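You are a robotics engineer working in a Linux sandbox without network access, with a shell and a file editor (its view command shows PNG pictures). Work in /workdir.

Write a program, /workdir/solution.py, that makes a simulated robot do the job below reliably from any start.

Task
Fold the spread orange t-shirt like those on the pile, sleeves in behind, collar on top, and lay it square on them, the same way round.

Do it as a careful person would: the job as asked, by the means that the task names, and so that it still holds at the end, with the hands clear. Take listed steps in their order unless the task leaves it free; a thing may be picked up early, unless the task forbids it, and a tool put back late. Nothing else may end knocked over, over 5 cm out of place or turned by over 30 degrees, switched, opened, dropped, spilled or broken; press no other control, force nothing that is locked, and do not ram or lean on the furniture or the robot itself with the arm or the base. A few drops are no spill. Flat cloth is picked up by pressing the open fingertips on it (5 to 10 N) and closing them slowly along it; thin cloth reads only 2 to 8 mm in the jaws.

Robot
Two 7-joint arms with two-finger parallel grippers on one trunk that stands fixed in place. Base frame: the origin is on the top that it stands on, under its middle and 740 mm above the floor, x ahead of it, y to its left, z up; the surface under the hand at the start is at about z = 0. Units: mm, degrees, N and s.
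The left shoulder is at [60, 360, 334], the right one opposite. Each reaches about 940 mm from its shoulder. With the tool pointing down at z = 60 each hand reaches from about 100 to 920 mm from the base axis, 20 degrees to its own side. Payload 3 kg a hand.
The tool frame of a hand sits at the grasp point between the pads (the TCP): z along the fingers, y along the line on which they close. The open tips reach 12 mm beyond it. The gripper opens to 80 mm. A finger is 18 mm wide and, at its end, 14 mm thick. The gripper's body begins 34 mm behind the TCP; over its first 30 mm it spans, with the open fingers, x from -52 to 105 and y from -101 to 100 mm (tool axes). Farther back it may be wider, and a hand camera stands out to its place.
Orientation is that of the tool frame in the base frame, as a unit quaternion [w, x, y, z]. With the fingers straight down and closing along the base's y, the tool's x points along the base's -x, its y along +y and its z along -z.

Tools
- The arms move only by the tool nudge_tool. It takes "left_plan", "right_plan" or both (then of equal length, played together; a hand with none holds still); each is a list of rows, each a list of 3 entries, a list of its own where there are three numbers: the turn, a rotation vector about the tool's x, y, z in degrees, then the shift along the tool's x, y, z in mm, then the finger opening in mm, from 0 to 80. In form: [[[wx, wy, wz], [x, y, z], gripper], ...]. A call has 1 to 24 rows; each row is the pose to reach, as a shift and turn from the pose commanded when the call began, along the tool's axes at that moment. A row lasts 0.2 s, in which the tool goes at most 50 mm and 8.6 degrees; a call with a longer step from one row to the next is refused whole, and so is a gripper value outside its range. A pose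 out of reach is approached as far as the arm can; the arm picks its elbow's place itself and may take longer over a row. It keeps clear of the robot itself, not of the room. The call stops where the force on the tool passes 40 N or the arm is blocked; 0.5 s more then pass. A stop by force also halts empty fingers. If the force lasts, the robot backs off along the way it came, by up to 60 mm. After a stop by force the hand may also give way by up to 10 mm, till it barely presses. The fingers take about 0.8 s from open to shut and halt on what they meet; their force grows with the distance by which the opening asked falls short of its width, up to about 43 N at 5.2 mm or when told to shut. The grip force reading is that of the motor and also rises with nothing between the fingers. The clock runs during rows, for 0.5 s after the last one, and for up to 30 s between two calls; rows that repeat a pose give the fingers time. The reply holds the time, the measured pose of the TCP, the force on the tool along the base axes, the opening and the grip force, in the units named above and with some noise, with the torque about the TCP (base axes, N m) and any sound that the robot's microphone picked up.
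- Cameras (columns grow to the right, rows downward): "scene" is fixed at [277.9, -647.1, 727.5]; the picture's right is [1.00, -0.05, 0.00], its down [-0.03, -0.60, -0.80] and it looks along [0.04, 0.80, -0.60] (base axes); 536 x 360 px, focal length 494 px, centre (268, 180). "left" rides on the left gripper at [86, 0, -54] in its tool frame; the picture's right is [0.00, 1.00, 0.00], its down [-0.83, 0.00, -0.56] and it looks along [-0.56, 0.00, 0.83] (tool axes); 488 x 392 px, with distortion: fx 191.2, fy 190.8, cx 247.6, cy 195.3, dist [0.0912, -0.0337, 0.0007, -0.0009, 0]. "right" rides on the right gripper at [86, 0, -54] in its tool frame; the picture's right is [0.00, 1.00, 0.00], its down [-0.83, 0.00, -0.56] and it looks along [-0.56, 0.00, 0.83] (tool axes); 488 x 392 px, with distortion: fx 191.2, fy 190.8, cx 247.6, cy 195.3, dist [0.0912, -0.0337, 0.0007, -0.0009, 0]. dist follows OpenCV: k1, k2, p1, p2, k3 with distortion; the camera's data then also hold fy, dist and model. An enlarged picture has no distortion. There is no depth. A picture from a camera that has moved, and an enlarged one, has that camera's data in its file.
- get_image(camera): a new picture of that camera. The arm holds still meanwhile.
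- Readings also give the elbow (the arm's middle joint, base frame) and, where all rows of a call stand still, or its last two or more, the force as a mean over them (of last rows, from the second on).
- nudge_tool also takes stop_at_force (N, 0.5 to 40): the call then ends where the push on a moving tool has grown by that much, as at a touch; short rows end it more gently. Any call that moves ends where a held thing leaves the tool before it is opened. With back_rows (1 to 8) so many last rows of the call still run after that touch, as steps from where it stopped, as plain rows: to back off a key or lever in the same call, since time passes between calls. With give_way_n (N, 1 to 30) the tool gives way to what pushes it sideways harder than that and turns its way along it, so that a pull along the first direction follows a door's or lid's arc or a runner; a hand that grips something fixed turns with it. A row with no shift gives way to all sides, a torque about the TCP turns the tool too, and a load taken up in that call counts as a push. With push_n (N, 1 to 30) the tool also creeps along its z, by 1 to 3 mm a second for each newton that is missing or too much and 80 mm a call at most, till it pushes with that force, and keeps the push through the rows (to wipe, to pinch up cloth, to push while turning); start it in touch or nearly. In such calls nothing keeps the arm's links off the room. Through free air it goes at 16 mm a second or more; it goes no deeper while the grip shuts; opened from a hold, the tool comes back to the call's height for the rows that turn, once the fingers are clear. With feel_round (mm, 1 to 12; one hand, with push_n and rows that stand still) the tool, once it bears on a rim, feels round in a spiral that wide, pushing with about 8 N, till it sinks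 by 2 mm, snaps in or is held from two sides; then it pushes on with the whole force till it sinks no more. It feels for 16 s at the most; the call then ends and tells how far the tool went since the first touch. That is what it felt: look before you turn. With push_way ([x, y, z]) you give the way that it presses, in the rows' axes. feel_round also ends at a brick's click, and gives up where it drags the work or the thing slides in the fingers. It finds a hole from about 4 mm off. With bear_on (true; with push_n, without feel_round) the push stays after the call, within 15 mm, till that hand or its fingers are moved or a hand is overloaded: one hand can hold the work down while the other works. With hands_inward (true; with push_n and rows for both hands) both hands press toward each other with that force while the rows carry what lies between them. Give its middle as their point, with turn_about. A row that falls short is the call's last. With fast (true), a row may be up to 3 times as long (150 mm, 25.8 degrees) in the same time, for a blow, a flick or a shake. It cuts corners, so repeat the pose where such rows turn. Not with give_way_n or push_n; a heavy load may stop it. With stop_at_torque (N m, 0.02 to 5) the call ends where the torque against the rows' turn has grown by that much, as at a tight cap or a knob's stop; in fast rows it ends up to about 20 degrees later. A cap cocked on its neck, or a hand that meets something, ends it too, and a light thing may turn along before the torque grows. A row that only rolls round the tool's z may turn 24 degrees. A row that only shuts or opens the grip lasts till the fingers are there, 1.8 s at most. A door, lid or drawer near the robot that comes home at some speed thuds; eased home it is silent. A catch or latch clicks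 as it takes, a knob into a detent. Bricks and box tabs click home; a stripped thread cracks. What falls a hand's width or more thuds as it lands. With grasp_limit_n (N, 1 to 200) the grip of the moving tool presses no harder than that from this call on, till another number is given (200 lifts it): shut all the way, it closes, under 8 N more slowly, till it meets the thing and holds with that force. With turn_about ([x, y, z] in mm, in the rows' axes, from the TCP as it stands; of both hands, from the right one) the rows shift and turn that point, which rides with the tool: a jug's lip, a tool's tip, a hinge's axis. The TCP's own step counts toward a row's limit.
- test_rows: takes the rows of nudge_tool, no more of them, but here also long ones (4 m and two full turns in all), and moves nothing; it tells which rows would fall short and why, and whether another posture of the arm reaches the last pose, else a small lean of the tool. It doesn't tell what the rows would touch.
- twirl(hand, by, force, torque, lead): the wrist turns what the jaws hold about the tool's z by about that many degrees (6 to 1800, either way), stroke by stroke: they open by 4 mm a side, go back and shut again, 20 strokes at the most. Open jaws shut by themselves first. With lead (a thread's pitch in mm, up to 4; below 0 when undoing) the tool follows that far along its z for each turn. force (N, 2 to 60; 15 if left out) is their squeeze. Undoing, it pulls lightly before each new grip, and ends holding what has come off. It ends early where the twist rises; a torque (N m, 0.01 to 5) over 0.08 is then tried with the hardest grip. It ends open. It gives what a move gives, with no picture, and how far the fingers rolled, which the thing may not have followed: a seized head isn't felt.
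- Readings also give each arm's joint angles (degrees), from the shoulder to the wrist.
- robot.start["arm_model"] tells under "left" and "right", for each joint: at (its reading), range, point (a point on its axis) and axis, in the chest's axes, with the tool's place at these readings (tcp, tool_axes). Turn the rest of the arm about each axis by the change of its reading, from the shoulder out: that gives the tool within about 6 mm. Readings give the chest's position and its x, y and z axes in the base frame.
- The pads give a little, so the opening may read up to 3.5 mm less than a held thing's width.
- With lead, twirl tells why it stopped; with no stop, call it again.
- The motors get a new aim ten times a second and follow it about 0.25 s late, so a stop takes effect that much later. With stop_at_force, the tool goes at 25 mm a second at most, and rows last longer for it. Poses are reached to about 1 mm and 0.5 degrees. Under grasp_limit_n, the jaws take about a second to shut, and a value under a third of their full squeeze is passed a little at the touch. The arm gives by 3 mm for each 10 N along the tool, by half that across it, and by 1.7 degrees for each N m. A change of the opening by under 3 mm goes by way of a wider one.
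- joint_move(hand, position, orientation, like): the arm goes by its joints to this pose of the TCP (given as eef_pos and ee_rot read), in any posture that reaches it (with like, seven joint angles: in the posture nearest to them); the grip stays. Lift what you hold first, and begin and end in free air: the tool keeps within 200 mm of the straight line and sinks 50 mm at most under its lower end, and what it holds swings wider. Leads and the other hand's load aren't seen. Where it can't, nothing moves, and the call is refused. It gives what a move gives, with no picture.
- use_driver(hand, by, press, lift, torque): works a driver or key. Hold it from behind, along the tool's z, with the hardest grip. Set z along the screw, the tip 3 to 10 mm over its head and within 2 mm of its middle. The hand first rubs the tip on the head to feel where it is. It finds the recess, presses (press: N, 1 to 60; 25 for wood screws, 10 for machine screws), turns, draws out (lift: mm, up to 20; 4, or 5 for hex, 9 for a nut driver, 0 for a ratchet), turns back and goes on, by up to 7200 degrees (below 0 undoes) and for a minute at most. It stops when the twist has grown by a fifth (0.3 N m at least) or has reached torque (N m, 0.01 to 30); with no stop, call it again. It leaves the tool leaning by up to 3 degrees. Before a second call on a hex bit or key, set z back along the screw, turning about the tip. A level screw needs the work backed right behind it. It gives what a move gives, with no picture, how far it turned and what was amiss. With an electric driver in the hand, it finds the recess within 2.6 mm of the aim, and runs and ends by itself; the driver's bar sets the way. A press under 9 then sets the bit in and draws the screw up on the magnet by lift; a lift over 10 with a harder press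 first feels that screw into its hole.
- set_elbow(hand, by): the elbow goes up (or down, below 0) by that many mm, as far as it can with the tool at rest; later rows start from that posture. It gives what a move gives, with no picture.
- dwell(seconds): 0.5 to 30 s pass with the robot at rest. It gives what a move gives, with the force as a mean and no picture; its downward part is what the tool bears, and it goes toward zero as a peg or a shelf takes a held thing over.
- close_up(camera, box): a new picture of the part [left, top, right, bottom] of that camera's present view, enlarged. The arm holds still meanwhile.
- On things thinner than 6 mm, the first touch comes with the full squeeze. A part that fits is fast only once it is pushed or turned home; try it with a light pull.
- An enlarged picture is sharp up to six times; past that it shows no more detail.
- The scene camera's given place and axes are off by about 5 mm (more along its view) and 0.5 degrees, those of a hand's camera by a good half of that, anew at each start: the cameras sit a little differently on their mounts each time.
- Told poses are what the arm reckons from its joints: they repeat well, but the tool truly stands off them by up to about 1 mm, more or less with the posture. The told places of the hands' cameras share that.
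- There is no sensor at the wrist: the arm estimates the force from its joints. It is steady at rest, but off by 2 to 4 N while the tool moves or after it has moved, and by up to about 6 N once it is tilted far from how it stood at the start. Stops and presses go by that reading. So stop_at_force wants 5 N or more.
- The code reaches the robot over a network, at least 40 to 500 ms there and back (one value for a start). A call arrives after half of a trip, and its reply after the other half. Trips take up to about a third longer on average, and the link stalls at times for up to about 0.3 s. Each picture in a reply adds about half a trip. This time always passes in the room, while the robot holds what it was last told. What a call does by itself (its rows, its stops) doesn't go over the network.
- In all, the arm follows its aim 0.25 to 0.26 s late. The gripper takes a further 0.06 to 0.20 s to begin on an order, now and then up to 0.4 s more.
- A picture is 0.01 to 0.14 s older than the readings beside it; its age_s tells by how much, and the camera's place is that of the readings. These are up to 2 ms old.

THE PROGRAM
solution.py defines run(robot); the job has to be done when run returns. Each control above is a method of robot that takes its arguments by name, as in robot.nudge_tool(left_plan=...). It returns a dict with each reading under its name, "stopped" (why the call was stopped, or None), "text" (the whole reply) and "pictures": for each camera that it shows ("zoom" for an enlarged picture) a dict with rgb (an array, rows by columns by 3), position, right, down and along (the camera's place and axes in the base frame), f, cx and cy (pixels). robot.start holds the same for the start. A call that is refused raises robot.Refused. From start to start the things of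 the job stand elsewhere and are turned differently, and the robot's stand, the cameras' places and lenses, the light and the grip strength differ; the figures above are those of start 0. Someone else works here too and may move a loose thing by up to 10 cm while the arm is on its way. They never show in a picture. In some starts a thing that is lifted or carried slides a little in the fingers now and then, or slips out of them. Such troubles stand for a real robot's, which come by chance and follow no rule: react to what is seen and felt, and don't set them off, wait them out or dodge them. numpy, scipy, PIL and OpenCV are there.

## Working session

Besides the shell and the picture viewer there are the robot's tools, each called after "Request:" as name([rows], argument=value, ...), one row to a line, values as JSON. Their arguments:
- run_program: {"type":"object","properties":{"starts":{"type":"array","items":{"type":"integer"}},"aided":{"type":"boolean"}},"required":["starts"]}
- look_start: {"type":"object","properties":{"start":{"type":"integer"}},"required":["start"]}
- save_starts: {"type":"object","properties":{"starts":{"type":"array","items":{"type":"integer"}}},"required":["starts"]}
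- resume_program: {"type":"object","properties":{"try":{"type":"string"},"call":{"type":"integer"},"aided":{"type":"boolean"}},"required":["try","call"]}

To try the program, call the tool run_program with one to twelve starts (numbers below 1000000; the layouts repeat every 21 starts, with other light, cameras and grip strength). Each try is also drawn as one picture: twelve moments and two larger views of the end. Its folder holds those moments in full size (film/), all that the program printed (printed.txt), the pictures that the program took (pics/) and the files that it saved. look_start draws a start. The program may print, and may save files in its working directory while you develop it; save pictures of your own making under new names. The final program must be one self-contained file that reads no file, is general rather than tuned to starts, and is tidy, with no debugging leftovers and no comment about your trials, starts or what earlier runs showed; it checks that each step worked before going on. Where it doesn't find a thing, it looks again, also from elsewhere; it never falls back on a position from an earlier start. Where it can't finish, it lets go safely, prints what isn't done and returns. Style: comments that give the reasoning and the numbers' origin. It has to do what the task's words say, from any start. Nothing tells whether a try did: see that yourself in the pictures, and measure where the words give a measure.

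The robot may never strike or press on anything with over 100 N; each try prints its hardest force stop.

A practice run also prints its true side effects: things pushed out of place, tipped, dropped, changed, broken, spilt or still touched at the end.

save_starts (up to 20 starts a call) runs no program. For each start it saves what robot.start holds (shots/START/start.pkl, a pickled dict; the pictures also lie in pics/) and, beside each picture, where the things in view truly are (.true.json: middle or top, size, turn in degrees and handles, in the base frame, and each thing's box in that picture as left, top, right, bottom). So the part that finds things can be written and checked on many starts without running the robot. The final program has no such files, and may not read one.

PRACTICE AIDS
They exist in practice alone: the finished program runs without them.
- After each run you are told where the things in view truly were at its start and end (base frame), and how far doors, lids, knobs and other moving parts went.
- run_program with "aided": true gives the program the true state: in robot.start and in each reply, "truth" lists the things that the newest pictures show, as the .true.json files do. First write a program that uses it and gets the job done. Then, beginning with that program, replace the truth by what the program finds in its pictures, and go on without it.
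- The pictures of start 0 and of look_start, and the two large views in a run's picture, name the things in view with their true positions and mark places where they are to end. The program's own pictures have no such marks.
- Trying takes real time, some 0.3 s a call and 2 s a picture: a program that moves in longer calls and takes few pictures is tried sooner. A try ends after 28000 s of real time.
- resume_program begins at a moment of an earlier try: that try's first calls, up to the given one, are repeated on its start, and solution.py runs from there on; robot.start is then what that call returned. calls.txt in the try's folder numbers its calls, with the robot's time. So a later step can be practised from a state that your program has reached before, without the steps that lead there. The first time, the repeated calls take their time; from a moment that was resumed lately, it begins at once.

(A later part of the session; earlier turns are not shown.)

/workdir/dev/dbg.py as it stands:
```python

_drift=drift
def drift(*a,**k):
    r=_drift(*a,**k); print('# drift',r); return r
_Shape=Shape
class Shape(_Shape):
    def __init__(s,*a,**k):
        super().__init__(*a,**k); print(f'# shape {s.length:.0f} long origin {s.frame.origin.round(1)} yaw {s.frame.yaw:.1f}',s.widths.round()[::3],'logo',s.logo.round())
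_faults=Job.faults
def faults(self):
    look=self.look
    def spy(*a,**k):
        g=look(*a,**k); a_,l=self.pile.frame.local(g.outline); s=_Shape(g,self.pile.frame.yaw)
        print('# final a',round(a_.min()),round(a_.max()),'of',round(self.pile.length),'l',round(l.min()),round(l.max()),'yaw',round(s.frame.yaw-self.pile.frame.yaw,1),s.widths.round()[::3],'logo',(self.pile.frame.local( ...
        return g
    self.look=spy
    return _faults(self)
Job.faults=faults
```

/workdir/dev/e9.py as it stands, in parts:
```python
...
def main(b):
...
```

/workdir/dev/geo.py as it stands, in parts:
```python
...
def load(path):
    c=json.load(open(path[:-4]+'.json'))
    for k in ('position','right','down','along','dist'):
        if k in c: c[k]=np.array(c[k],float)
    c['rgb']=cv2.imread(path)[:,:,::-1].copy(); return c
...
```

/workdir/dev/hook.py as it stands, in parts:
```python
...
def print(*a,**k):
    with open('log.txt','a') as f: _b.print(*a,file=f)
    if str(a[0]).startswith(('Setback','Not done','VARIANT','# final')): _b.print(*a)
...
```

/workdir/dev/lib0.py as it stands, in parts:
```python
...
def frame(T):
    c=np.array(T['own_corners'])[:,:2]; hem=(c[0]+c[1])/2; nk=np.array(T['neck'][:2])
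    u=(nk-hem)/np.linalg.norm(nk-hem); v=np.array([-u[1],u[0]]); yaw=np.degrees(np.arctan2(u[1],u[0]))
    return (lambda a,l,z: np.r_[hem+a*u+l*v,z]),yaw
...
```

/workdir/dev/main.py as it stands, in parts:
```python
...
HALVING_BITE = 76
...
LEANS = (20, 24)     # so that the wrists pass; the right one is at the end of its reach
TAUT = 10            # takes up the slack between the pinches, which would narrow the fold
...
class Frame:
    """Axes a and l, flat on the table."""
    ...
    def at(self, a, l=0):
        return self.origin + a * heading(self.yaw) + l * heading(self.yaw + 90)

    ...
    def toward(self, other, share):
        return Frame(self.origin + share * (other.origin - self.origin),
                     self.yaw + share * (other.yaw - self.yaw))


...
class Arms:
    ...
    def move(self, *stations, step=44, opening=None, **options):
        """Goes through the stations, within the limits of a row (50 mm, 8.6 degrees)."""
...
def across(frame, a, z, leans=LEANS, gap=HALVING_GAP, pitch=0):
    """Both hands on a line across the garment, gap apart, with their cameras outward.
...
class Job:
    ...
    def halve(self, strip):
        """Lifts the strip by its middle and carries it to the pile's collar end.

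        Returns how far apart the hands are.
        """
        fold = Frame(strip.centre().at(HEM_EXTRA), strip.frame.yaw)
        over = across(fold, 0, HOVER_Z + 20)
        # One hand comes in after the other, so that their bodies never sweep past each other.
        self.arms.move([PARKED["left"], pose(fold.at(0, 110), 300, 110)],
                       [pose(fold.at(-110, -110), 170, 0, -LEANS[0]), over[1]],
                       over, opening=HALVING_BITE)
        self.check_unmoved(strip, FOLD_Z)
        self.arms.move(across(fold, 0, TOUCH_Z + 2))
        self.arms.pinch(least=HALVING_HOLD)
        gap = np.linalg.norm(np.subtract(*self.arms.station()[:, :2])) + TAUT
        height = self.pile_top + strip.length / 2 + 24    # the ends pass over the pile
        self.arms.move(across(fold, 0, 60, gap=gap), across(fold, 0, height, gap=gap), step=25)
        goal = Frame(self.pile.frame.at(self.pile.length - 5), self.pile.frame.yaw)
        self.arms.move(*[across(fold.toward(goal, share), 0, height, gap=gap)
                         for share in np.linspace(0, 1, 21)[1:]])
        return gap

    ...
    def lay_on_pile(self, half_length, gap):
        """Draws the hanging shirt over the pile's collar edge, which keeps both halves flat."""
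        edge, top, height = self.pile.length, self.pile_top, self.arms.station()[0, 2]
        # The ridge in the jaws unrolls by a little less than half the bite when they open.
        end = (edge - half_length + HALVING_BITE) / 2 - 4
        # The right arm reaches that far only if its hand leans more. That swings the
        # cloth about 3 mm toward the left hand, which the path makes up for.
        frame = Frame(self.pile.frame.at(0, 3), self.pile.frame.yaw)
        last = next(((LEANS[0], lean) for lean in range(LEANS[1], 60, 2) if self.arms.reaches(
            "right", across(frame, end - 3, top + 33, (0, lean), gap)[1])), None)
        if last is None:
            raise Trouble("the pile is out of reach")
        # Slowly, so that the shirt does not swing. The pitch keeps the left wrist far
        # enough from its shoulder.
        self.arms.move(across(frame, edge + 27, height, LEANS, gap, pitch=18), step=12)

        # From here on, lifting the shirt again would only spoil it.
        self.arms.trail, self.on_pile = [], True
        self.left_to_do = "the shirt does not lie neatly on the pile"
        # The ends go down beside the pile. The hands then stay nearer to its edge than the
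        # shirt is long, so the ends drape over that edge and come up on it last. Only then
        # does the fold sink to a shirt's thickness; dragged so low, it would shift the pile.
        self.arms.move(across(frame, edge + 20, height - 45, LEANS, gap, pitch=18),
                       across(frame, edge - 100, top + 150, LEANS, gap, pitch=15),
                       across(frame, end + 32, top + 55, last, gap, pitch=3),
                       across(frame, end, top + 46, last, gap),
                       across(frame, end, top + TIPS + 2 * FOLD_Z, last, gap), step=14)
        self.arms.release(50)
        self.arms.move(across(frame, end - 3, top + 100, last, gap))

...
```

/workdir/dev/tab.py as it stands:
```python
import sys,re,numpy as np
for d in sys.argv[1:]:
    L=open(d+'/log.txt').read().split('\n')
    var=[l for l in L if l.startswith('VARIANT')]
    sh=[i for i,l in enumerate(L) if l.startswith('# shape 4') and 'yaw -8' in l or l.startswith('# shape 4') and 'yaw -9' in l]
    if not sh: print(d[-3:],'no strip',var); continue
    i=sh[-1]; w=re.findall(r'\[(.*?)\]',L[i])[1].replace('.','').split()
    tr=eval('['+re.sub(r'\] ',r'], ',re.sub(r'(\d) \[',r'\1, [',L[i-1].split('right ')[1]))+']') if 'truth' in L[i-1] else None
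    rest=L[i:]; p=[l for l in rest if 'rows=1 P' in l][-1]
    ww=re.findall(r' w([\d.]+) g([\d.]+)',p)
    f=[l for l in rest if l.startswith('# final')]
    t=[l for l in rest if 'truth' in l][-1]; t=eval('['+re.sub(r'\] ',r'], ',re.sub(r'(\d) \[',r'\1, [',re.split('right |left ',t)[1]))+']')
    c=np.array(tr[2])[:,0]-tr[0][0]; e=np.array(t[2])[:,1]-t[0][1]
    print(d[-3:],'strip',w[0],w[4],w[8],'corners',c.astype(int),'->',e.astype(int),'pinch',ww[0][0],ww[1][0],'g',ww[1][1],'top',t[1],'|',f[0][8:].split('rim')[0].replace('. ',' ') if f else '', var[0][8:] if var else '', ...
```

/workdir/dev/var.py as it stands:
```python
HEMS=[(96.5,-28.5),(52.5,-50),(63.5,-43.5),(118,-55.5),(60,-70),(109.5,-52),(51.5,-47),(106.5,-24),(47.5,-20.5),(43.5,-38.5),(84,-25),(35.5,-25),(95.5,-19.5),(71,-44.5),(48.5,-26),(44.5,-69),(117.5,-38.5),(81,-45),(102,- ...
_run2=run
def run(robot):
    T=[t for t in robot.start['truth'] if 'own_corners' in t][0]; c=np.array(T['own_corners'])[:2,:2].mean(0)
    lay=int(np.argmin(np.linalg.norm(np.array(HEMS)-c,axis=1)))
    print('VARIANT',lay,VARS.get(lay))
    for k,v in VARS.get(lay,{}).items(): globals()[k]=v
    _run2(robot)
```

```bash
cd /workdir && python3 - <<'E'
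p='/workdir/dev/main.py'; s=open(p).read()
s=s.replace("(edge - half_length + HALVING_BITE) / 2 - 4","(edge - half_length + HALVING_BITE) / 2 - 1")
s=s.replace("self.pile.frame.at(0, 3)","self.pile.frame.at(0, ASIDE)")
s=s.replace("self.arms.move(across(fold, 0, 60, gap=gap), across(fold, 0, height, gap=gap), step=25)",
 "self.arms.move(across(fold, 0, 45, LEANS, gap), across(fold, -15, 100, HANG, gap), across(fold, -50, height, HANG, gap), step=25); fold = Frame(fold.at(-50), fold.yaw)")
s=s.replace("across(fold.toward(goal, share), 0, height, gap=gap)","across(fold.toward(goal, share), 0, height, HANG, gap)")
s=s.replace("((LEANS[0], lean) for lean in range(LEANS[1], 60, 2)","((LAST, lean) for lean in range(HANG[1], 60, 2)")
s=s.replace("height, LEANS, gap, pitch","height, HANG, gap, pitch").replace("45, LEANS, gap, pitch","45, HANG, gap, pitch").replace("150, LEANS, gap, pitch","150, HANG, gap, pitch")
open('/workdir/dev/mainv.py','w').write(s)
E
cat > dev/vars.py <<'E'
V=[dict(HANG=(28,32),LAST=20,TAUT=12,ASIDE=1),dict(HANG=(28,32),LAST=28,TAUT=12,ASIDE=0),dict(HANG=(34,38),LAST=20,TAUT=14,ASIDE=1),dict(HANG=(34,38),LAST=34,TAUT=14,ASIDE=0)]
VARS={s%21:V[i//3] for i,s in enumerate(range(375,387))}
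E
sed -i "s/# shape 4') and 'yaw -8' in l or l.startswith('# shape 4')/# shape ') and 'yaw -8' in l or l.startswith('# shape ')/" dev/tab.py
cat dev/mainv.py dev/hook.py dev/dbg.py dev/vars.py dev/var.py > solution.py && python3 -c "import solution"; diff dev/main.py dev/mainv.py | grep '^>' | cut -c1-150
```

```text
>         self.arms.move(across(fold, 0, 45, LEANS, gap), across(fold, -15, 100, HANG, gap), across(fold, -50, height, HANG, gap), step=25); fold = Fr
>         self.arms.move(*[across(fold.toward(goal, share), 0, height, HANG, gap)
>         end = (edge - half_length + HALVING_BITE) / 2 - 1
>         frame = Frame(self.pile.frame.at(0, ASIDE), self.pile.frame.yaw)
>         last = next(((LAST, lean) for lean in range(HANG[1], 60, 2) if self.arms.reaches(
>         self.arms.move(across(frame, edge + 27, height, HANG, gap, pitch=18), step=12)
>         self.arms.move(across(frame, edge + 20, height - 45, HANG, gap, pitch=18),
>                        across(frame, edge - 100, top + 150, HANG, gap, pitch=15),
```

Request:
run_program(starts=[375,376,377,378,379,380,381,382,383,384,385,386], aided=true)

```text
start 375: the program ran to its end; ended at 154 s after 101 calls; force stops 0; side effects: none; picture: runs/026_start375/film.png
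truly, at the start (base frame, mm): spread orange t-shirt middle [361.0, -11.0, 2.0], its own corners (two of the hem, then the upper outer ends) [[88.0, 150.0, 2.0], [116.0, -213.0, 3.0], [509.0, -275.0, 3.0], [466.0, 272.0, 2.0]], the middle of its top edge [584.0, 6.0, 2.0], 100% lying open; folded orange t-shirt middle [437.0, 446.0, 31.0], turned 91.0 degrees; folded orange t-shirt middle [440.0, 442.0, 10.0], turned 89.0 degrees
truly, at the end (base frame, mm): spread orange t-shirt middle [418.0, -9.0, 9.0], its own corners (two of the hem, then the upper outer ends) [[481.0, 197.0, 2.0], [395.0, 194.0, 1.0], [467.0, -101.0, 1.0], [370.0, -85.0, 5.0]], the middle of its top edge [403.0, -190.0, 2.0], 45% lying open; folded orange t-shirt middle [437.0, 446.0, 31.0], turned 91.0 degrees; folded orange t-shirt middle [440.0, 442.0, 10.0], turned 89.0 degrees
VARIANT 18 {'HANG': (28, 32), 'LAST': 20, 'TAUT': 12, 'ASIDE': 1}
Setback: a move was stopped: stopped in row 6 (left hand): the arm was blocked (arm near the robot's body); the commanded pose is now the measured one.
Setback: the shirt does not lie flat.
Setback: the shirt does not lie flat.
Setback: the shirt does not lie flat.
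Setback: the shirt does not lie flat.
Setback: the shirt does not lie flat.
Setback: the shirt does not lie flat.
Setback: the shirt does not lie flat.
Setback: the shirt does not lie flat.
Not done: the shirt is not halved and not on the pile.

start 376: the program ran to its end; ended at 225 s after 132 calls; force stops 1, the hardest at 40 N; side effects: none; picture: runs/026_start376/film.png
truly, at the start (base frame, mm): spread orange t-shirt middle [320.0, -53.0, 2.0], its own corners (two of the hem, then the upper outer ends) [[87.0, 162.0, 2.0], [38.0, -200.0, 3.0], [409.0, -342.0, 2.0], [482.0, 202.0, 2.0]], the middle of its top edge [542.0, -83.0, 2.0], 100% lying open; folded orange t-shirt middle [437.0, 446.0, 31.0], turned 91.0 degrees; folded orange t-shirt middle [440.0, 442.0, 10.0], turned 89.0 degrees
truly, at the end (base frame, mm): spread orange t-shirt middle [382.0, 250.0, 37.0], its own corners (two of the hem, then the upper outer ends) [[434.0, 191.0, 2.0], [368.0, 261.0, 1.0], [411.0, 254.0, 17.0], [353.0, 231.0, 16.0]], the middle of its top edge [394.0, 211.0, 2.0], 16% lying open; folded orange t-shirt middle [437.0, 446.0, 31.0], turned 91.0 degrees; folded orange t-shirt middle [440.0, 442.0, 10.0], turned 89.0 degrees
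VARIANT 19 {'HANG': (28, 32), 'LAST': 20, 'TAUT': 12, 'ASIDE': 1}
Setback: a hand fell short of its place.
Setback: a hand fell short of its place.
Setback: a hand fell short of its place.
Setback: the shirt does not lie flat.
Setback: the shirt does not lie flat.
Setback: the shirt does not lie flat.
Setback: the shirt does not lie flat.
Setback: the shirt does not lie flat.
Setback: the shirt does not lie flat.
Not done: the shirt is not halved and not on the pile.

start 377: the program ran to its end; ended at 170 s after 98 calls; force stops 0; side effects: none; picture: runs/026_start377/film.png
truly, at the start (base frame, mm): spread orange t-shirt middle [309.0, -82.0, 2.0], its own corners (two of the hem, then the upper outer ends) [[78.0, 136.0, 2.0], [26.0, -225.0, 3.0], [395.0, -372.0, 2.0], [474.0, 171.0, 3.0]], the middle of its top edge [531.0, -115.0, 2.0], 100% lying open; folded orange t-shirt middle [437.0, 446.0, 31.0], turned 91.0 degrees; folded orange t-shirt middle [440.0, 442.0, 10.0], turned 89.0 degrees
truly, at the end (base frame, mm): spread orange t-shirt middle [398.0, 42.0, 42.0], its own corners (two of the hem, then the upper outer ends) [[490.0, 49.0, 4.0], [363.0, 44.0, 2.0], [394.0, 83.0, 8.0], [353.0, 30.0, 19.0]], the middle of its top edge [387.0, 10.0, 1.0], 14% lying open; folded orange t-shirt middle [437.0, 446.0, 31.0], turned 91.0 degrees; folded orange t-shirt middle [440.0, 442.0, 10.0], turned 89.0 degrees
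VARIANT 20 {'HANG': (28, 32), 'LAST': 20, 'TAUT': 12, 'ASIDE': 1}
Setback: a hand fell short of its place.
Setback: a hand fell short of its place.
Setback: the shirt does not lie flat.
Setback: the shirt does not lie flat.
Setback: the shirt does not lie flat.
Setback: the shirt does not lie flat.
Setback: the shirt does not lie flat.
Setback: the shirt does not lie flat.
Setback: the shirt does not lie flat.
Not done: the shirt is not halved and not on the pile.

start 378: the program ran to its end; ended at 158 s after 97 calls; force stops 0; side effects: none; picture: runs/026_start378/film.png
truly, at the start (base frame, mm): spread orange t-shirt middle [355.0, -4.0, 2.0], its own corners (two of the hem, then the upper outer ends) [[80.0, 153.0, 2.0], [113.0, -210.0, 3.0], [507.0, -266.0, 3.0], [456.0, 281.0, 3.0]], the middle of its top edge [578.0, 17.0, 2.0], 100% lying open; folded orange t-shirt middle [437.0, 446.0, 31.0], turned 91.0 degrees; folded orange t-shirt middle [440.0, 442.0, 10.0], turned 89.0 degrees
truly, at the end (base frame, mm): spread orange t-shirt middle [393.0, 189.0, 38.0], its own corners (two of the hem, then the upper outer ends) [[423.0, 152.0, 2.0], [348.0, 211.0, 1.0], [417.0, 206.0, 6.0], [352.0, 177.0, 24.0]], the middle of its top edge [398.0, 163.0, 2.0], 15% lying open; folded orange t-shirt middle [437.0, 446.0, 31.0], turned 91.0 degrees; folded orange t-shirt middle [440.0, 442.0, 10.0], turned 89.0 degrees
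VARIANT 0 {'HANG': (28, 32), 'LAST': 28, 'TAUT': 12, 'ASIDE': 0}
Setback: a hand fell short of its place.
Setback: a hand fell short of its place.
Setback: the shirt does not lie flat.
Setback: the shirt does not lie flat.
Setback: the shirt does not lie flat.
Setback: the shirt does not lie flat.
Setback: the shirt does not lie flat.
Setback: the shirt does not lie flat.
Setback: the shirt does not lie flat.
Not done: the shirt is not halved and not on the pile.

start 379: the program ran to its end; ended at 152 s after 81 calls; force stops 0; side effects: none; picture: runs/026_start379/film.png
truly, at the start (base frame, mm): spread orange t-shirt middle [309.0, -90.0, 2.0], its own corners (two of the hem, then the upper outer ends) [[81.0, 130.0, 2.0], [24.0, -230.0, 3.0], [391.0, -381.0, 3.0], [477.0, 161.0, 3.0]], the middle of its top edge [530.0, -125.0, 2.0], 100% lying open; folded orange t-shirt middle [437.0, 446.0, 31.0], turned 91.0 degrees; folded orange t-shirt middle [440.0, 442.0, 10.0], turned 89.0 degrees
truly, at the end (base frame, mm): spread orange t-shirt middle [449.0, 449.0, 54.0], its own corners (two of the hem, then the upper outer ends) [[324.0, 415.0, 51.0], [321.0, 480.0, 53.0], [404.0, 403.0, 54.0], [416.0, 496.0, 55.0]], the middle of its top edge [332.0, 450.0, 57.0], 27% lying open; folded orange t-shirt middle [437.0, 446.0, 31.0], turned 91.0 degrees; folded orange t-shirt middle [440.0, 442.0, 10.0], turned 89.0 degrees
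VARIANT 1 {'HANG': (28, 32), 'LAST': 28, 'TAUT': 12, 'ASIDE': 0}
# final a -8 242 of 235 l -118 106 yaw -1.9 [201. 198. 202. 208. 213. 217. 219. 219. 220.] logo [ -3. -11.] rim 38 top 45

start 380: the program ran to its end; ended at 207 s after 109 calls; force stops 0; side effects: none; picture: runs/026_start380/film.png
truly, at the start (base frame, mm): spread orange t-shirt middle [322.0, -18.0, 2.0], its own corners (two of the hem, then the upper outer ends) [[46.0, 138.0, 2.0], [81.0, -225.0, 3.0], [475.0, -279.0, 3.0], [421.0, 267.0, 3.0]], the middle of its top edge [545.0, 4.0, 2.0], 100% lying open; folded orange t-shirt middle [437.0, 446.0, 31.0], turned 91.0 degrees; folded orange t-shirt middle [440.0, 442.0, 10.0], turned 89.0 degrees
truly, at the end (base frame, mm): spread orange t-shirt middle [386.0, 179.0, 36.0], its own corners (two of the hem, then the upper outer ends) [[457.0, 177.0, 2.0], [372.0, 225.0, 1.0], [403.0, 210.0, 18.0], [361.0, 182.0, 23.0]], the middle of its top edge [415.0, 170.0, 1.0], 16% lying open; folded orange t-shirt middle [437.0, 446.0, 31.0], turned 91.0 degrees; folded orange t-shirt middle [440.0, 442.0, 10.0], turned 89.0 degrees
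VARIANT 2 {'HANG': (28, 32), 'LAST': 28, 'TAUT': 12, 'ASIDE': 0}
Setback: a hand fell short of its place.
Setback: a hand fell short of its place.
Setback: a hand fell short of its place.
Setback: a hand fell short of its place.
Setback: a hand fell short of its place.
Setback: a hand fell short of its place.
Setback: a hand fell short of its place.
Setback: a hand fell short of its place.
Setback: a hand fell short of its place.
Not done: the shirt is not halved and not on the pile.

start 381: the program ran to its end; ended at 164 s after 97 calls; force stops 0; side effects: none; picture: runs/026_start381/film.png
truly, at the start (base frame, mm): spread orange t-shirt middle [376.0, -28.0, 2.0], its own corners (two of the hem, then the upper outer ends) [[99.0, 126.0, 2.0], [137.0, -237.0, 3.0], [531.0, -288.0, 3.0], [473.0, 258.0, 3.0]], the middle of its top edge [599.0, -5.0, 2.0], 100% lying open
truly, at the end (base frame, mm): spread orange t-shirt middle [408.0, 144.0, 40.0], its own corners (two of the hem, then the upper outer ends) [[445.0, 131.0, 1.0], [347.0, 171.0, 1.0], [424.0, 199.0, 20.0], [378.0, 130.0, 8.0]], the middle of its top edge [412.0, 141.0, 2.0], 15% lying open; folded orange t-shirt middle [437.0, 446.0, 31.0], turned 91.0 degrees; folded orange t-shirt middle [440.0, 442.0, 10.0], turned 89.0 degrees
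VARIANT 3 {'HANG': (34, 38), 'LAST': 20, 'TAUT': 14, 'ASIDE': 1}
Setback: a hand fell short of its place.
Setback: a move was stopped: stopped in row 14 (left hand): the arm was blocked (arm near the robot's body); the commanded pose is now the measured one.
Setback: the shirt does not lie flat.
Setback: the shirt does not lie flat.
Setback: the shirt does not lie flat.
Setback: the shirt does not lie flat.
Setback: the shirt does not lie flat.
Setback: the shirt does not lie flat.
Setback: the shirt does not lie flat.
Not done: the shirt is not halved and not on the pile.

start 382: the program ran to its end; ended at 218 s after 130 calls; force stops 0; side effects: none; picture: runs/026_start382/film.png
truly, at the start (base frame, mm): spread orange t-shirt middle [319.0, -55.0, 2.0], its own corners (two of the hem, then the upper outer ends) [[50.0, 112.0, 2.0], [70.0, -252.0, 3.0], [461.0, -322.0, 3.0], [430.0, 226.0, 3.0]], the middle of its top edge [543.0, -43.0, 2.0], 100% lying open
truly, at the end (base frame, mm): spread orange t-shirt middle [371.0, 127.0, 27.0], its own corners (two of the hem, then the upper outer ends) [[419.0, 154.0, 2.0], [350.0, 161.0, 1.0], [389.0, 181.0, 17.0], [328.0, 161.0, 23.0]], the middle of its top edge [341.0, 135.0, 1.0], 19% lying open; folded orange t-shirt middle [437.0, 446.0, 31.0], turned 91.0 degrees; folded orange t-shirt middle [440.0, 442.0, 10.0], turned 89.0 degrees
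VARIANT 4 {'HANG': (34, 38), 'LAST': 20, 'TAUT': 14, 'ASIDE': 1}
Setback: a hand fell short of its place.
Setback: a hand fell short of its place.
Setback: a hand fell short of its place.
Setback: a hand fell short of its place.
Setback: a hand fell short of its place.
Setback: a hand fell short of its place.
Setback: a hand fell short of its place.
Setback: a hand fell short of its place.
Setback: a hand fell short of its place.
Not done: the shirt is not halved and not on the pile.

start 383: the program ran to its end; ended at 248 s after 131 calls; force stops 0; side effects: none; picture: runs/026_start383/film.png
truly, at the start (base frame, mm): spread orange t-shirt middle [366.0, -11.0, 2.0], its own corners (two of the hem, then the upper outer ends) [[80.0, 128.0, 2.0], [139.0, -232.0, 3.0], [535.0, -261.0, 3.0], [447.0, 281.0, 3.0]], the middle of its top edge [587.0, 25.0, 2.0], 100% lying open; folded orange t-shirt middle [437.0, 446.0, 31.0], turned 91.0 degrees; folded orange t-shirt middle [440.0, 442.0, 10.0], turned 89.0 degrees
truly, at the end (base frame, mm): spread orange t-shirt middle [380.0, 165.0, 42.0], its own corners (two of the hem, then the upper outer ends) [[432.0, 152.0, 1.0], [342.0, 164.0, 1.0], [384.0, 194.0, 18.0], [330.0, 166.0, 19.0]], the middle of its top edge [354.0, 144.0, 2.0], 14% lying open; folded orange t-shirt middle [437.0, 446.0, 31.0], turned 91.0 degrees; folded orange t-shirt middle [440.0, 442.0, 10.0], turned 89.0 degrees
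VARIANT 5 {'HANG': (34, 38), 'LAST': 20, 'TAUT': 14, 'ASIDE': 1}
Setback: a hand fell short of its place.
Setback: a hand fell short of its place.
Setback: a hand fell short of its place.
Setback: a hand fell short of its place.
Setback: a hand fell short of its place.
Setback: a hand fell short of its place.
Setback: a hand fell short of its place.
Setback: a hand fell short of its place.
Setback: a hand fell short of its place.
Not done: the shirt is not halved and not on the pile.

start 384: the program ran to its end; ended at 178 s after 99 calls; force stops 0; side effects: none; picture: runs/026_start384/film.png
truly, at the start (base frame, mm): spread orange t-shirt middle [311.0, -55.0, 2.0], its own corners (two of the hem, then the upper outer ends) [[57.0, 135.0, 2.0], [46.0, -229.0, 3.0], [429.0, -334.0, 3.0], [446.0, 215.0, 3.0]], the middle of its top edge [535.0, -62.0, 2.0], 100% lying open; folded orange t-shirt middle [437.0, 446.0, 31.0], turned 91.0 degrees; folded orange t-shirt middle [440.0, 442.0, 10.0], turned 89.0 degrees
truly, at the end (base frame, mm): spread orange t-shirt middle [411.0, 64.0, 30.0], its own corners (two of the hem, then the upper outer ends) [[459.0, 16.0, 1.0], [389.0, 16.0, 1.0], [412.0, 65.0, 17.0], [367.0, 32.0, 31.0]], the middle of its top edge [415.0, -22.0, 2.0], 19% lying open; folded orange t-shirt middle [437.0, 446.0, 31.0], turned 91.0 degrees; folded orange t-shirt middle [440.0, 442.0, 10.0], turned 89.0 degrees
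VARIANT 6 {'HANG': (34, 38), 'LAST': 34, 'TAUT': 14, 'ASIDE': 0}
Setback: a hand fell short of its place.
Setback: the shirt does not lie flat.
Setback: the shirt does not lie flat.
Setback: the shirt does not lie flat.
Setback: the shirt does not lie flat.
Setback: the shirt does not lie flat.
Setback: the shirt does not lie flat.
Setback: the shirt does not lie flat.
Setback: the shirt does not lie flat.
Not done: the shirt is not halved and not on the pile.

start 385: the program ran to its end; ended at 186 s after 99 calls; force stops 0; side effects: none; picture: runs/026_start385/film.png
truly, at the start (base frame, mm): spread orange t-shirt middle [366.0, -12.0, 2.0], its own corners (two of the hem, then the upper outer ends) [[98.0, 158.0, 2.0], [115.0, -206.0, 3.0], [506.0, -280.0, 3.0], [480.0, 268.0, 3.0]], the middle of its top edge [590.0, -1.0, 2.0], 100% lying open; folded orange t-shirt middle [437.0, 446.0, 31.0], turned 91.0 degrees; folded orange t-shirt middle [440.0, 442.0, 10.0], turned 89.0 degrees
truly, at the end (base frame, mm): spread orange t-shirt middle [390.0, 172.0, 30.0], its own corners (two of the hem, then the upper outer ends) [[427.0, 167.0, 1.0], [348.0, 165.0, 1.0], [402.0, 168.0, 1.0], [338.0, 146.0, 14.0]], the middle of its top edge [356.0, 122.0, 2.0], 17% lying open; folded orange t-shirt middle [437.0, 446.0, 31.0], turned 91.0 degrees; folded orange t-shirt middle [440.0, 442.0, 10.0], turned 89.0 degrees
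VARIANT 7 {'HANG': (34, 38), 'LAST': 34, 'TAUT': 14, 'ASIDE': 0}
Setback: a hand fell short of its place.
Setback: a hand fell short of its place.
Setback: the shirt does not lie flat.
Setback: the shirt does not lie flat.
Setback: the shirt does not lie flat.
Setback: the shirt does not lie flat.
Setback: the shirt does not lie flat.
Setback: the shirt does not lie flat.
Setback: the shirt does not lie flat.
Not done: the shirt is not halved and not on the pile.

start 386: the program ran to its end; ended at 155 s after 96 calls; force stops 0; side effects: none; picture: runs/026_start386/film.png
truly, at the start (base frame, mm): spread orange t-shirt middle [307.0, -22.0, 2.0], its own corners (two of the hem, then the upper outer ends) [[49.0, 162.0, 2.0], [46.0, -203.0, 3.0], [432.0, -297.0, 3.0], [436.0, 251.0, 3.0]], the middle of its top edge [531.0, -24.0, 2.0], 100% lying open
truly, at the end (base frame, mm): spread orange t-shirt middle [399.0, 180.0, 31.0], its own corners (two of the hem, then the upper outer ends) [[424.0, 147.0, 1.0], [374.0, 181.0, 2.0], [385.0, 193.0, 10.0], [350.0, 168.0, 23.0]], the middle of its top edge [385.0, 142.0, 5.0], 18% lying open; folded orange t-shirt middle [437.0, 446.0, 31.0], turned 91.0 degrees; folded orange t-shirt middle [440.0, 442.0, 10.0], turned 89.0 degrees
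VARIANT 8 {'HANG': (34, 38), 'LAST': 34, 'TAUT': 14, 'ASIDE': 0}
Setback: a hand fell short of its place.
Setback: a hand fell short of its place.
Setback: the shirt does not lie flat.
Setback: the shirt does not lie flat.
Setback: the shirt does not lie flat.
Setback: the shirt does not lie flat.
Setback: the shirt does not lie flat.
Setback: the shirt does not lie flat.
Setback: the shirt does not lie flat.
Not done: the shirt is not halved and not on the pile.
```

```bash
cd /workdir; for s in 375 376 377 378 379 381 384; do echo == $s; grep -v "truth\|^#" runs/026_start$s/log.txt | grep -m1 -B3 "Setback\|lies folded" | sed 's/real=[0-9]*//; s/ g[0-9.]* / /g; s/ F[-0-9.]* / /g' | cut -c1-230; done; python3 - <<'E'
import pickle
s=pickle.load(open('/workdir/shots/0/start.pkl','rb'))
for h in ('left','right'):
    m=s['arm_model'][h]; print(h,[j['range'] for j in (m['joints'] if 'joints' in m else m.values()) if isinstance(j,dict) and 'range' in j])
E
```

```text
== 375
[67] rows=3 P t=118.3   | [362, -16, 19] w75.5 J[-62, -51, 132, 135, 80, 16, 4] | [478, -14, 19] w76.0 J[11, 42, 26, 111, -6, 50, -142]
[68] rows=1 P t=120.8   | [362, -15, 19] w7.6 J[-62, -51, 132, 135, 81, 16, 5] | [478, -14, 19] w7.4 J[10, 42, 26, 111, -6, 50, -142]
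[69] rows=14  t=122.4  stopped in row 6 (left hand): the arm was blocked (arm near the robot's body); the commanded pose is now the measured one | [356, -6, 75] w7.6 J[-50, -47, 122, 142, 72, 15, 12] | [481, -6, 74] w7.1 J[8, 39, 
Setback: a move was stopped: stopped in row 6 (left hand): the arm was blocked (arm near the robot's body); the commanded pose is now the measured one.
== 376
[66] rows=1 P t=142.4   | [365, -16, 18] w7.2 J[-63, -51, 133, 135, 80, 15, 5] | [479, -15, 19] w6.7 J[12, 42, 25, 111, -5, 50, -143]
[67] rows=14  t=146.0   | [357, 35, 306] w7.0 J[-13, -54, 68, 151, 43, 42, 23] | [482, 35, 307] w6.6 J[8, 27, 35, 90, 6, 92, -138]
[68] rows=20  t=149.6   | [330, 271, 312] w6.9 J[-46, -99, 45, 174, 74, 99, -78] | [420, 196, 311] w6.6 J[1, 33, 59, 100, 5, 57, -84] left hand out of reach, approached as far as the arm can: row 10 (row 10: the arm would meet the
Setback: a hand fell short of its place.
== 377
[67] rows=1 P t=134.8   | [362, -19, 19] w7.3 J[-62, -51, 132, 135, 78, 15, 7] | [478, -16, 19] w7.2 J[10, 42, 26, 111, -6, 50, -143]
[68] rows=14  t=138.3   | [356, 31, 300] w7.0 J[-13, -54, 68, 151, 42, 42, 23] | [482, 32, 300] w7.2 J[6, 27, 37, 92, 6, 91, -138]
[69] rows=20  t=141.6   | [331, 214, 304] w6.9 J[-28, -99, 54, 174, 78, 85, -53] | [434, 161, 304] w7.0 J[-4, 35, 61, 98, 2, 64, -93] left hand out of reach, approached as far as the arm can: row 8 (row 8: joint 2, 4 at its end (1
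Setback: a hand fell short of its place.
== 378
[67] rows=1 P t=129.4   | [364, -21, 19] w7.2 J[-63, -51, 133, 134, 79, 15, 6] | [480, -19, 20] w9.4 J[12, 42, 24, 111, -4, 50, -144]
[68] rows=14  t=132.8   | [357, 30, 301] w6.8 J[-13, -54, 68, 151, 43, 42, 22] | [483, 30, 301] w9.0 J[8, 26, 34, 92, 7, 91, -139]
[69] rows=20  t=136.0   | [334, 224, 306] w6.8 J[-31, -99, 53, 174, 78, 88, -58] | [436, 159, 304] w9.0 J[-3, 34, 60, 98, 3, 65, -94] left hand out of reach, approached as far as the arm can: row 8 (row 8: joint 2, 4 at its end (1
Setback: a hand fell short of its place.
== 379
[74] rows=1  t=140.7   | [525, 511, 80] w50.0 J[-54, 25, 30, 131, 20, 41, -132] | [526, 385, 80] w50.0 J[48, 82, 22, 33, 0, 41, -44]
[75] rows=2  t=141.8   | [527, 512, 145] w50.0 J[-56, 16, 31, 130, 23, 50, -131] | [529, 386, 145] w50.0 J[46, 73, 22, 42, 0, 42, -42]
[76] rows=16  t=146.5   | [503, 448, 342] w80.0 J[-58, -9, 46, 122, 2, 82, -14] | [481, -259, 280] w80.0 J[26, -16, -13, 144, -4, 52, 17]
The shirt lies folded on the pile.
== 381
[67] rows=1 P t=130.3   | [363, -18, 19] w8.4 J[-62, -51, 132, 135, 78, 16, 6] | [479, -17, 19] w8.7 J[16, 41, 20, 112, 0, 50, -146]
[68] rows=14  t=134.2   | [355, 33, 299] w8.1 J[-11, -56, 71, 154, 43, 35, 25] | [485, 31, 298] w8.7 J[12, 30, 30, 86, 10, 97, -140]
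[69] rows=20  t=138.5   | [337, 174, 302] w8.1 J[-18, -99, 63, 174, 85, 74, -39] | [452, 127, 302] w8.4 J[-15, 88, 103, 92, -51, 92, -71] left hand out of reach, approached as far as the arm can: row 6 (row 6: joint 2, 4 at its en
Setback: a hand fell short of its place.
== 384
[67] rows=1 P t=138.6   | [366, -17, 19] w7.3 J[-63, -50, 133, 135, 78, 15, 6] | [481, -15, 19] w8.3 J[15, 41, 21, 111, -1, 50, -146]
[68] rows=14  t=142.6   | [359, 33, 311] w7.2 J[-11, -55, 68, 153, 40, 37, 26] | [487, 34, 311] w8.2 J[11, 30, 30, 84, 10, 99, -139]
[69] rows=20  t=146.5   | [337, 185, 316] w7.2 J[-20, -99, 58, 174, 82, 76, -42] | [446, 144, 315] w8.1 J[-16, 63, 86, 94, -26, 75, -80] left hand out of reach, approached as far as the arm can: row 7 (row 7: joint 2, 4 at its end
Setback: a hand fell short of its place.
left []
right []
```

```bash
cd /workdir; wc -l dev/main.py; sed -n 1,330p dev/main.py
```

```text
663 dev/main.py
"""Folds the spread t-shirt like those on the pile and lays it square on them.

The shirt lies face up and has to end face up, so every fold goes underneath: two
hands pinch up the fold line, lift it till the part beyond it hangs free, and lay it
down so that this part is trapped below. After measuring the pile, the steps are:

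  1. draw the shirt to where both hands can reach its fold lines;
  2. fold one side under, then the other, leaving a strip as wide as the pile;
  3. turn the strip on the table (the arms would cross in a half turn in the air);
  4. pick it up across its middle, so that it hangs halved, and lay it on the pile.

A fresh picture decides which step comes next. So each step is checked before the next
one, and is done again if it failed or if someone has moved the shirt.

Units are mm, degrees and N. On a garment, "a" runs toward the collar and "l" to the
left of that. A hand's pose is (x, y, z, yaw, tilt, roll); a station is both hands' poses.
"""

from contextlib import suppress
from dataclasses import dataclass

import cv2
import numpy as np
from scipy.spatial.transform import Rotation
from scipy.stats import theilslopes

HANDS = ("left", "right")
MOST_STEPS = 14      # twice the seven that are needed, measuring and last look included
NEAT = 25            # the task's limit for the size and for each edge

# --- The gripper ---
OPEN = 80
PRESS = 7            # the middle of the 5 to 10 N that pick up cloth
TIPS = 12            # how far the fingertips reach past the TCP
TOUCH_Z = TIPS + 8   # leaves room for the cloth and a little air
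HOVER_Z = 110        # clear of raised folds, with the cloth in view of the hand cameras
EMPTY = 1.0          # cloth reads 2 mm or more in the jaws

# --- The cameras ---
LOOK_TILT = 18       # turns the part of the picture that is free of fingers straight down
FREE_ROWS = 0.62     # the share of a hand camera's picture that lies above its fingers
TABLE_VIEW = 610     # camera heights; that part reaches 0.54 of the height to all sides
PILE_VIEW = 420
ORANGE = 0.125       # (R - G) / (R + G + B): half way between the cloth and a grey top
CLOTH_Z = 4          # the edge of cloth that lies on the table
FOLD_Z = 11          # a folded shirt is about 22 mm thick, and widest half way up
MOVED = 18           # three times what a camera is off by
GRID_X = np.arange(-100, 760, dtype=np.float32)     # the top and a margin, at 1 mm
GRID_Y = np.arange(-520, 760, dtype=np.float32)
GRID_ORIGIN = np.array([GRID_X[0], GRID_Y[0]], float)

# --- Places that suit the arms ---
# The near hand's camera (105 mm out) must pass the robot's post while the hand holds
# the hem, and each hand must keep off the other arm's foot.
HEM_X, HEM_Y = 132, (-35, -15)
TURN_AT = np.array([420.0, -10.0])     # the middle of the turned strip
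OVER_TABLE = (340, -30)                # a camera here sees all that both arms reach
OVER_LEFT = (440, 440)                 # and here the left arm's own side
# Out of the other camera's view. A hand that comes within 330 mm of its own shoulder
# makes the elbow swing round, so the left one goes to the hem by way of a gate.
PARKED = {"left": (460, 280, 280, 0, 0, 0), "right": (480, -260, 280, 0, 0, 0)}
GATE = (330, 60, 190, 0, 0, 0)

# --- The side folds ---
SIDE_BITE = 36       # gathers a ridge that holds, yet narrow enough for a crisp fold
ROLL = 4             # a fold's round edge ends this far outside the pinched line
SPREAD = 8           # the strip widens by this much as its layers are halved

# --- Halving ---
# The top layer must draw the flaps below it into the jaws, or they would fall open in
# the air. That takes the widest bite, and hands well inside the strip's edges.
HALVING_BITE = 76
HALVING_GAP = 120
HALVING_HOLD = 5.5   # the top layer alone reads about 4 mm, with a flap 7 mm or more
LEANS = (20, 24)     # so that the wrists pass; the right one is at the end of its reach
TAUT = 10            # takes up the slack between the pinches, which would narrow the fold
HEM_EXTRA = 7        # the fold lies this far above the middle: the hem ends at the collar


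class Trouble(Exception):
    """A step did not work out."""


# ------------------------------------------------------------------------- geometry

def heading(yaw):
    return np.array([np.cos(np.radians(yaw)), np.sin(np.radians(yaw))])


def near(angle, reference):
    """The same direction, told within half a turn of the reference."""
    return (angle - reference + 180) % 360 + reference - 180


def orientation(yaw, tilt, roll):
    """Fingers down; tilt points them toward the camera's side, roll at right angles to that."""
    return Rotation.from_euler("ZXY", [yaw, roll, 180 + tilt], degrees=True)


def pose(spot, z, yaw=0, tilt=0, roll=0):
    return (*spot, z, yaw, tilt, roll)


@dataclass
class Frame:
    """Axes a and l, flat on the table."""
    origin: np.ndarray
    yaw: float

    def at(self, a, l=0):
        return self.origin + a * heading(self.yaw) + l * heading(self.yaw + 90)

    def local(self, points):
        points = np.asarray(points) - self.origin
        return points @ heading(self.yaw), points @ heading(self.yaw + 90)

    def toward(self, other, share):
        return Frame(self.origin + share * (other.origin - self.origin),
                     self.yaw + share * (other.yaw - self.yaw))


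# --------------------------------------------------------------------------- vision

def top_view(picture, z):
    """How orange the plane at height z looks, and where the picture shows it."""
    def component(axis):
        axis = np.asarray(picture[axis], np.float32)
        x, y, height = np.asarray(picture["position"], np.float32)
        return ((GRID_X - x) * axis[0])[:, None] + (GRID_Y - y) * axis[1] + (z - height) * axis[2]

    depth = np.maximum(component("along"), 1)
    x, y = component("right") / depth, component("down") / depth
    r2 = np.minimum(x * x + y * y, 3)     # the lens model folds back outside the picture
    k1, k2, p1, p2, k3 = picture["dist"]
    radial = 1 + r2 * (k1 + r2 * (k2 + r2 * k3))
    u = picture["f"] * (x * radial + 2 * p1 * x * y + p2 * (r2 + 2 * x * x)) + picture["cx"] - 0.5
    v = picture["fy"] * (y * radial + 2 * p2 * x * y + p1 * (r2 + 2 * y * y)) + picture["cy"] - 0.5
    rgb = picture["rgb"].astype(np.float32)
    seen = (r2 < 3) & (u > 0) & (u < rgb.shape[1] - 1) & (v > 0) & (v < FREE_ROWS * rgb.shape[0])
    rgb = cv2.remap(rgb, u.astype(np.float32), v.astype(np.float32), cv2.INTER_LINEAR)
    score = (rgb[..., 0] - rgb[..., 1]) / (rgb.sum(axis=2) + 20)    # 20 keeps dark grain out
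    return cv2.GaussianBlur(score, (0, 0), 1) * seen, seen


def filled(outline):
    mask = np.zeros((len(GRID_X), len(GRID_Y)), np.uint8)
    cv2.fillPoly(mask, [np.round(outline - GRID_ORIGIN)[:, ::-1].astype(np.int32)], 1)
    return mask


@dataclass
class Garment:
    """An orange patch as seen from above."""
    outline: np.ndarray
    middle: np.ndarray
    logo: np.ndarray      # the middle of the white print on its chest; None if none shows
    whole: bool           # nothing of it is cut off by the picture's edge
    eye: np.ndarray       # where the camera was

    def far_end(self):
        """The bearing from the print to the end that is farthest from it.

        That is the hem, or the collar once the shirt is halved.
        """
        # Most of the outline runs along or across the garment. Taken four times, the
        # bearings of all those pieces (20 mm long, to even out the grid) agree.
        x, y = (np.roll(self.outline, 20, axis=0) - self.outline).T
        axis = np.degrees(np.angle(np.exp(4j * np.arctan2(y, x)).sum())) / 4
        return max(axis + np.arange(0, 360, 90),
                   key=lambda yaw: Frame(self.logo, yaw).local(self.outline)[0].max())


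def nearest(picture, z, spot):
    """The orange patch of a garment's size that lies nearest to a spot, or None."""
    score, seen = top_view(picture, z)
    rim = cv2.erode(seen.astype(np.uint8), np.ones((5, 5)), borderValue=0) == 0
    found = []
    for contour in cv2.findContours((score > ORANGE).astype(np.uint8), cv2.RETR_EXTERNAL,
                                    cv2.CHAIN_APPROX_NONE)[0]:
        if cv2.contourArea(contour) < 150 ** 2:     # half of a folded shirt
            continue
        cells = contour[:, 0, ::-1]
        outline = cells + GRID_ORIGIN
        inside = cv2.erode(filled(outline), np.ones((15, 15))) > 0    # past the blurred edge
        white = np.argwhere(inside & (score < ORANGE))
        # Print that reaches a fold can notch the outline, but not its hull.
        hull = cv2.moments(cv2.convexHull(outline.astype(np.float32)))
        found.append(Garment(outline, np.array([hull["m10"], hull["m01"]]) / hull["m00"],
                             white.mean(axis=0) + GRID_ORIGIN if len(white) > 500 else None,
                             not rim[cells[:, 0], cells[:, 1]].any(), picture["position"]))
    # A patch that is farther off than 300 mm is the other garment.
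    found = [garment for garment in found if np.linalg.norm(garment.middle - spot) < 300]
    return min(found, key=lambda garment: np.linalg.norm(garment.middle - spot), default=None)


def outline_height(one, other):
    """The height at which two views of a garment, both taken for z = 0, coincide."""
    slant = np.subtract(*((view.eye[:2] - view.middle) / view.eye[2] for view in (one, other)))
    return (other.middle - one.middle) @ slant / (slant @ slant)


class Shape:
    """A garment's outline in its own axes, with a = 0 at the end opposite the collar.

    The a axis follows its middle line (along=0.5) or its right edge (0).
    """

    def __init__(self, garment, yaw, along=0.5):
        self.outline = garment.outline
        self.frame = Frame(garment.middle, yaw)
        for _ in range(4):
            self._take_edges()
            # A fit by medians, so that a sleeve does not pull the line aside.
            slope, offset = theilslopes(self.right + along * self.widths, self.cuts,
                                        method="joint")[:2]
            self.frame = Frame(self.frame.at(0, offset),
                               self.frame.yaw + np.degrees(np.arctan(slope)))
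        self._take_edges()
        self.logo = np.array(self.frame.local(garment.logo))

    def _take_edges(self):
        a, _ = self.frame.local(self.outline)
        self.frame = Frame(self.frame.at(a.min()), self.frame.yaw)
        self.a, self.l = self.frame.local(self.outline)
        self.length = self.a.max()
        # The corners are round, and the shoulders slope over the last 40 mm.
        self.cuts = np.linspace(25, self.length - 45, 25)
        crossings = [self.l[abs(self.a - a) < 1.5] for a in self.cuts]
        self.right = np.array([l.min() for l in crossings])
        self.left = np.array([l.max() for l in crossings])
        self.widths = self.left - self.right

    def ends(self, l):
        """Where a line along the garment enters and leaves it."""
        a = self.a[abs(self.l - l) < 1.5]
        if not len(a) or np.ptp(a) < 0.8 * self.length:
            raise Trouble("a fold line does not run over the whole shirt")
        return a.min(), a.max()

    def centre(self):
        return Frame(self.frame.at(self.length / 2, np.median(self.left + self.right) / 2),
                     self.frame.yaw)


def drift(picture, outline, z, region=True):
    """How far a garment has shifted from its outline, judged by the part in view."""
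    score, seen = top_view(picture, z)
    votes = np.where(score > ORANGE, 1, -1) * (seen & region)
    reach = 120    # things are moved by 100 mm at the most
    votes = np.pad(votes[::2, ::2].astype(np.float32), reach // 2)
    fit = cv2.matchTemplate(votes, filled(outline)[::2, ::2].astype(np.float32), cv2.TM_CCORR)
    shifts = np.moveaxis(np.indices(fit.shape), 0, -1) * 2 - reach
    # Where the view cannot tell shifts apart, the shortest one wins.
    fit -= 3 * np.linalg.norm(shifts, axis=2)
    return shifts[np.unravel_index(fit.argmax(), fit.shape)].astype(float)


# ----------------------------------------------------------------------------- arms

class Arms:
    """Both arms, moved together along straight lines between stations."""

    def __init__(self, robot):
        self.robot = robot
        self.now = robot.start
        self.opening = OPEN
        self.trail = []       # the stations passed since cloth was picked up

    def _measured(self, hand):
        w, x, y, z = self.now[hand + "_ee_rot"]
        return np.array(self.now[hand + "_eef_pos"], float), Rotation.from_quat([x, y, z, w])

    def station(self):
        poses = []
        # The left wrist has most of its travel clockwise, the right one anticlockwise.
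        for hand, mid_travel in zip(HANDS, (-45, 90)):
            position, rotation = self._measured(hand)
            yaw, roll, tilt = (rotation * orientation(0, 0, 0).inv()).as_euler("ZXY", degrees=True)
            poses.append([*position, near(yaw, mid_travel), tilt, roll])
        return np.array(poses)

    def thinnest_hold(self):
        return min(self.now[hand + "_width"] for hand in HANDS)

    def _plan(self, hand, poses):
        position, rotation = self._measured(hand)
        back = rotation.inv()
        return [[(back * orientation(*row[3:])).as_rotvec(degrees=True).tolist(),
                 back.apply(row[:3] - position).tolist(), self.opening] for row in poses]

    def _play(self, rows, exact=True, **options):
        left, right = (self._plan(hand, rows[:, i]) for i, hand in enumerate(HANDS))
        self.now = self.robot.nudge_tool(left_plan=left, right_plan=right, **options)
        misses = rows - self.station()
        distances = np.linalg.norm(misses[..., :3], axis=2).max(axis=1)
        if self.trail:
            self.trail += list(rows[:distances.argmin() + 1])
            if self.thinnest_hold() < EMPTY:
                raise Trouble("the cloth slipped from a hand")
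        if self.now["stopped"]:
            raise Trouble(f"a move was stopped: {self.now['stopped']}")
        # Eight times what a pose is reached to, which allows for give under a press.
        if exact and (distances[-1] > 8 or abs(misses[-1, :, 3:]).max() > 4):
            raise Trouble("a hand fell short of its place")

    def move(self, *stations, step=44, opening=None, **options):
        """Goes through the stations, within the limits of a row (50 mm, 8.6 degrees)."""
        if opening is not None:
            self.opening = opening
        rows, last = [], self.station()
        for station in stations:
            change = np.asarray(station, float) - last
            count = int(np.ceil(max(np.linalg.norm(change[:, :3], axis=1).max() / step,
                                    np.linalg.norm(change[:, 3:], axis=1).max() / 7.6, 0.1)))
            rows += [last + change * (i + 1) / count for i in range(count)]
            last = rows[-1]
        for part in np.array_split(np.array(rows), -(-len(rows) // 24)):    # 24 rows a call
            self._play(part, **options)

    def reaches(self, hand, target):
        plan = self._plan(hand, np.array([target]))
        return "every row is in reach" in self.robot.test_rows(**{hand + "_plan": plan})["text"]

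    def stay(self, opening, rows=1, **options):
        self.opening = opening
        plan = [[[0, 0, 0], [0, 0, 0], opening]] * rows
        self.now = self.robot.nudge_tool(left_plan=plan, right_plan=plan, **options)

    def rise(self, by, **options):
        self.move(self.station() + (0, 0, by, 0, 0, 0), **options)
```

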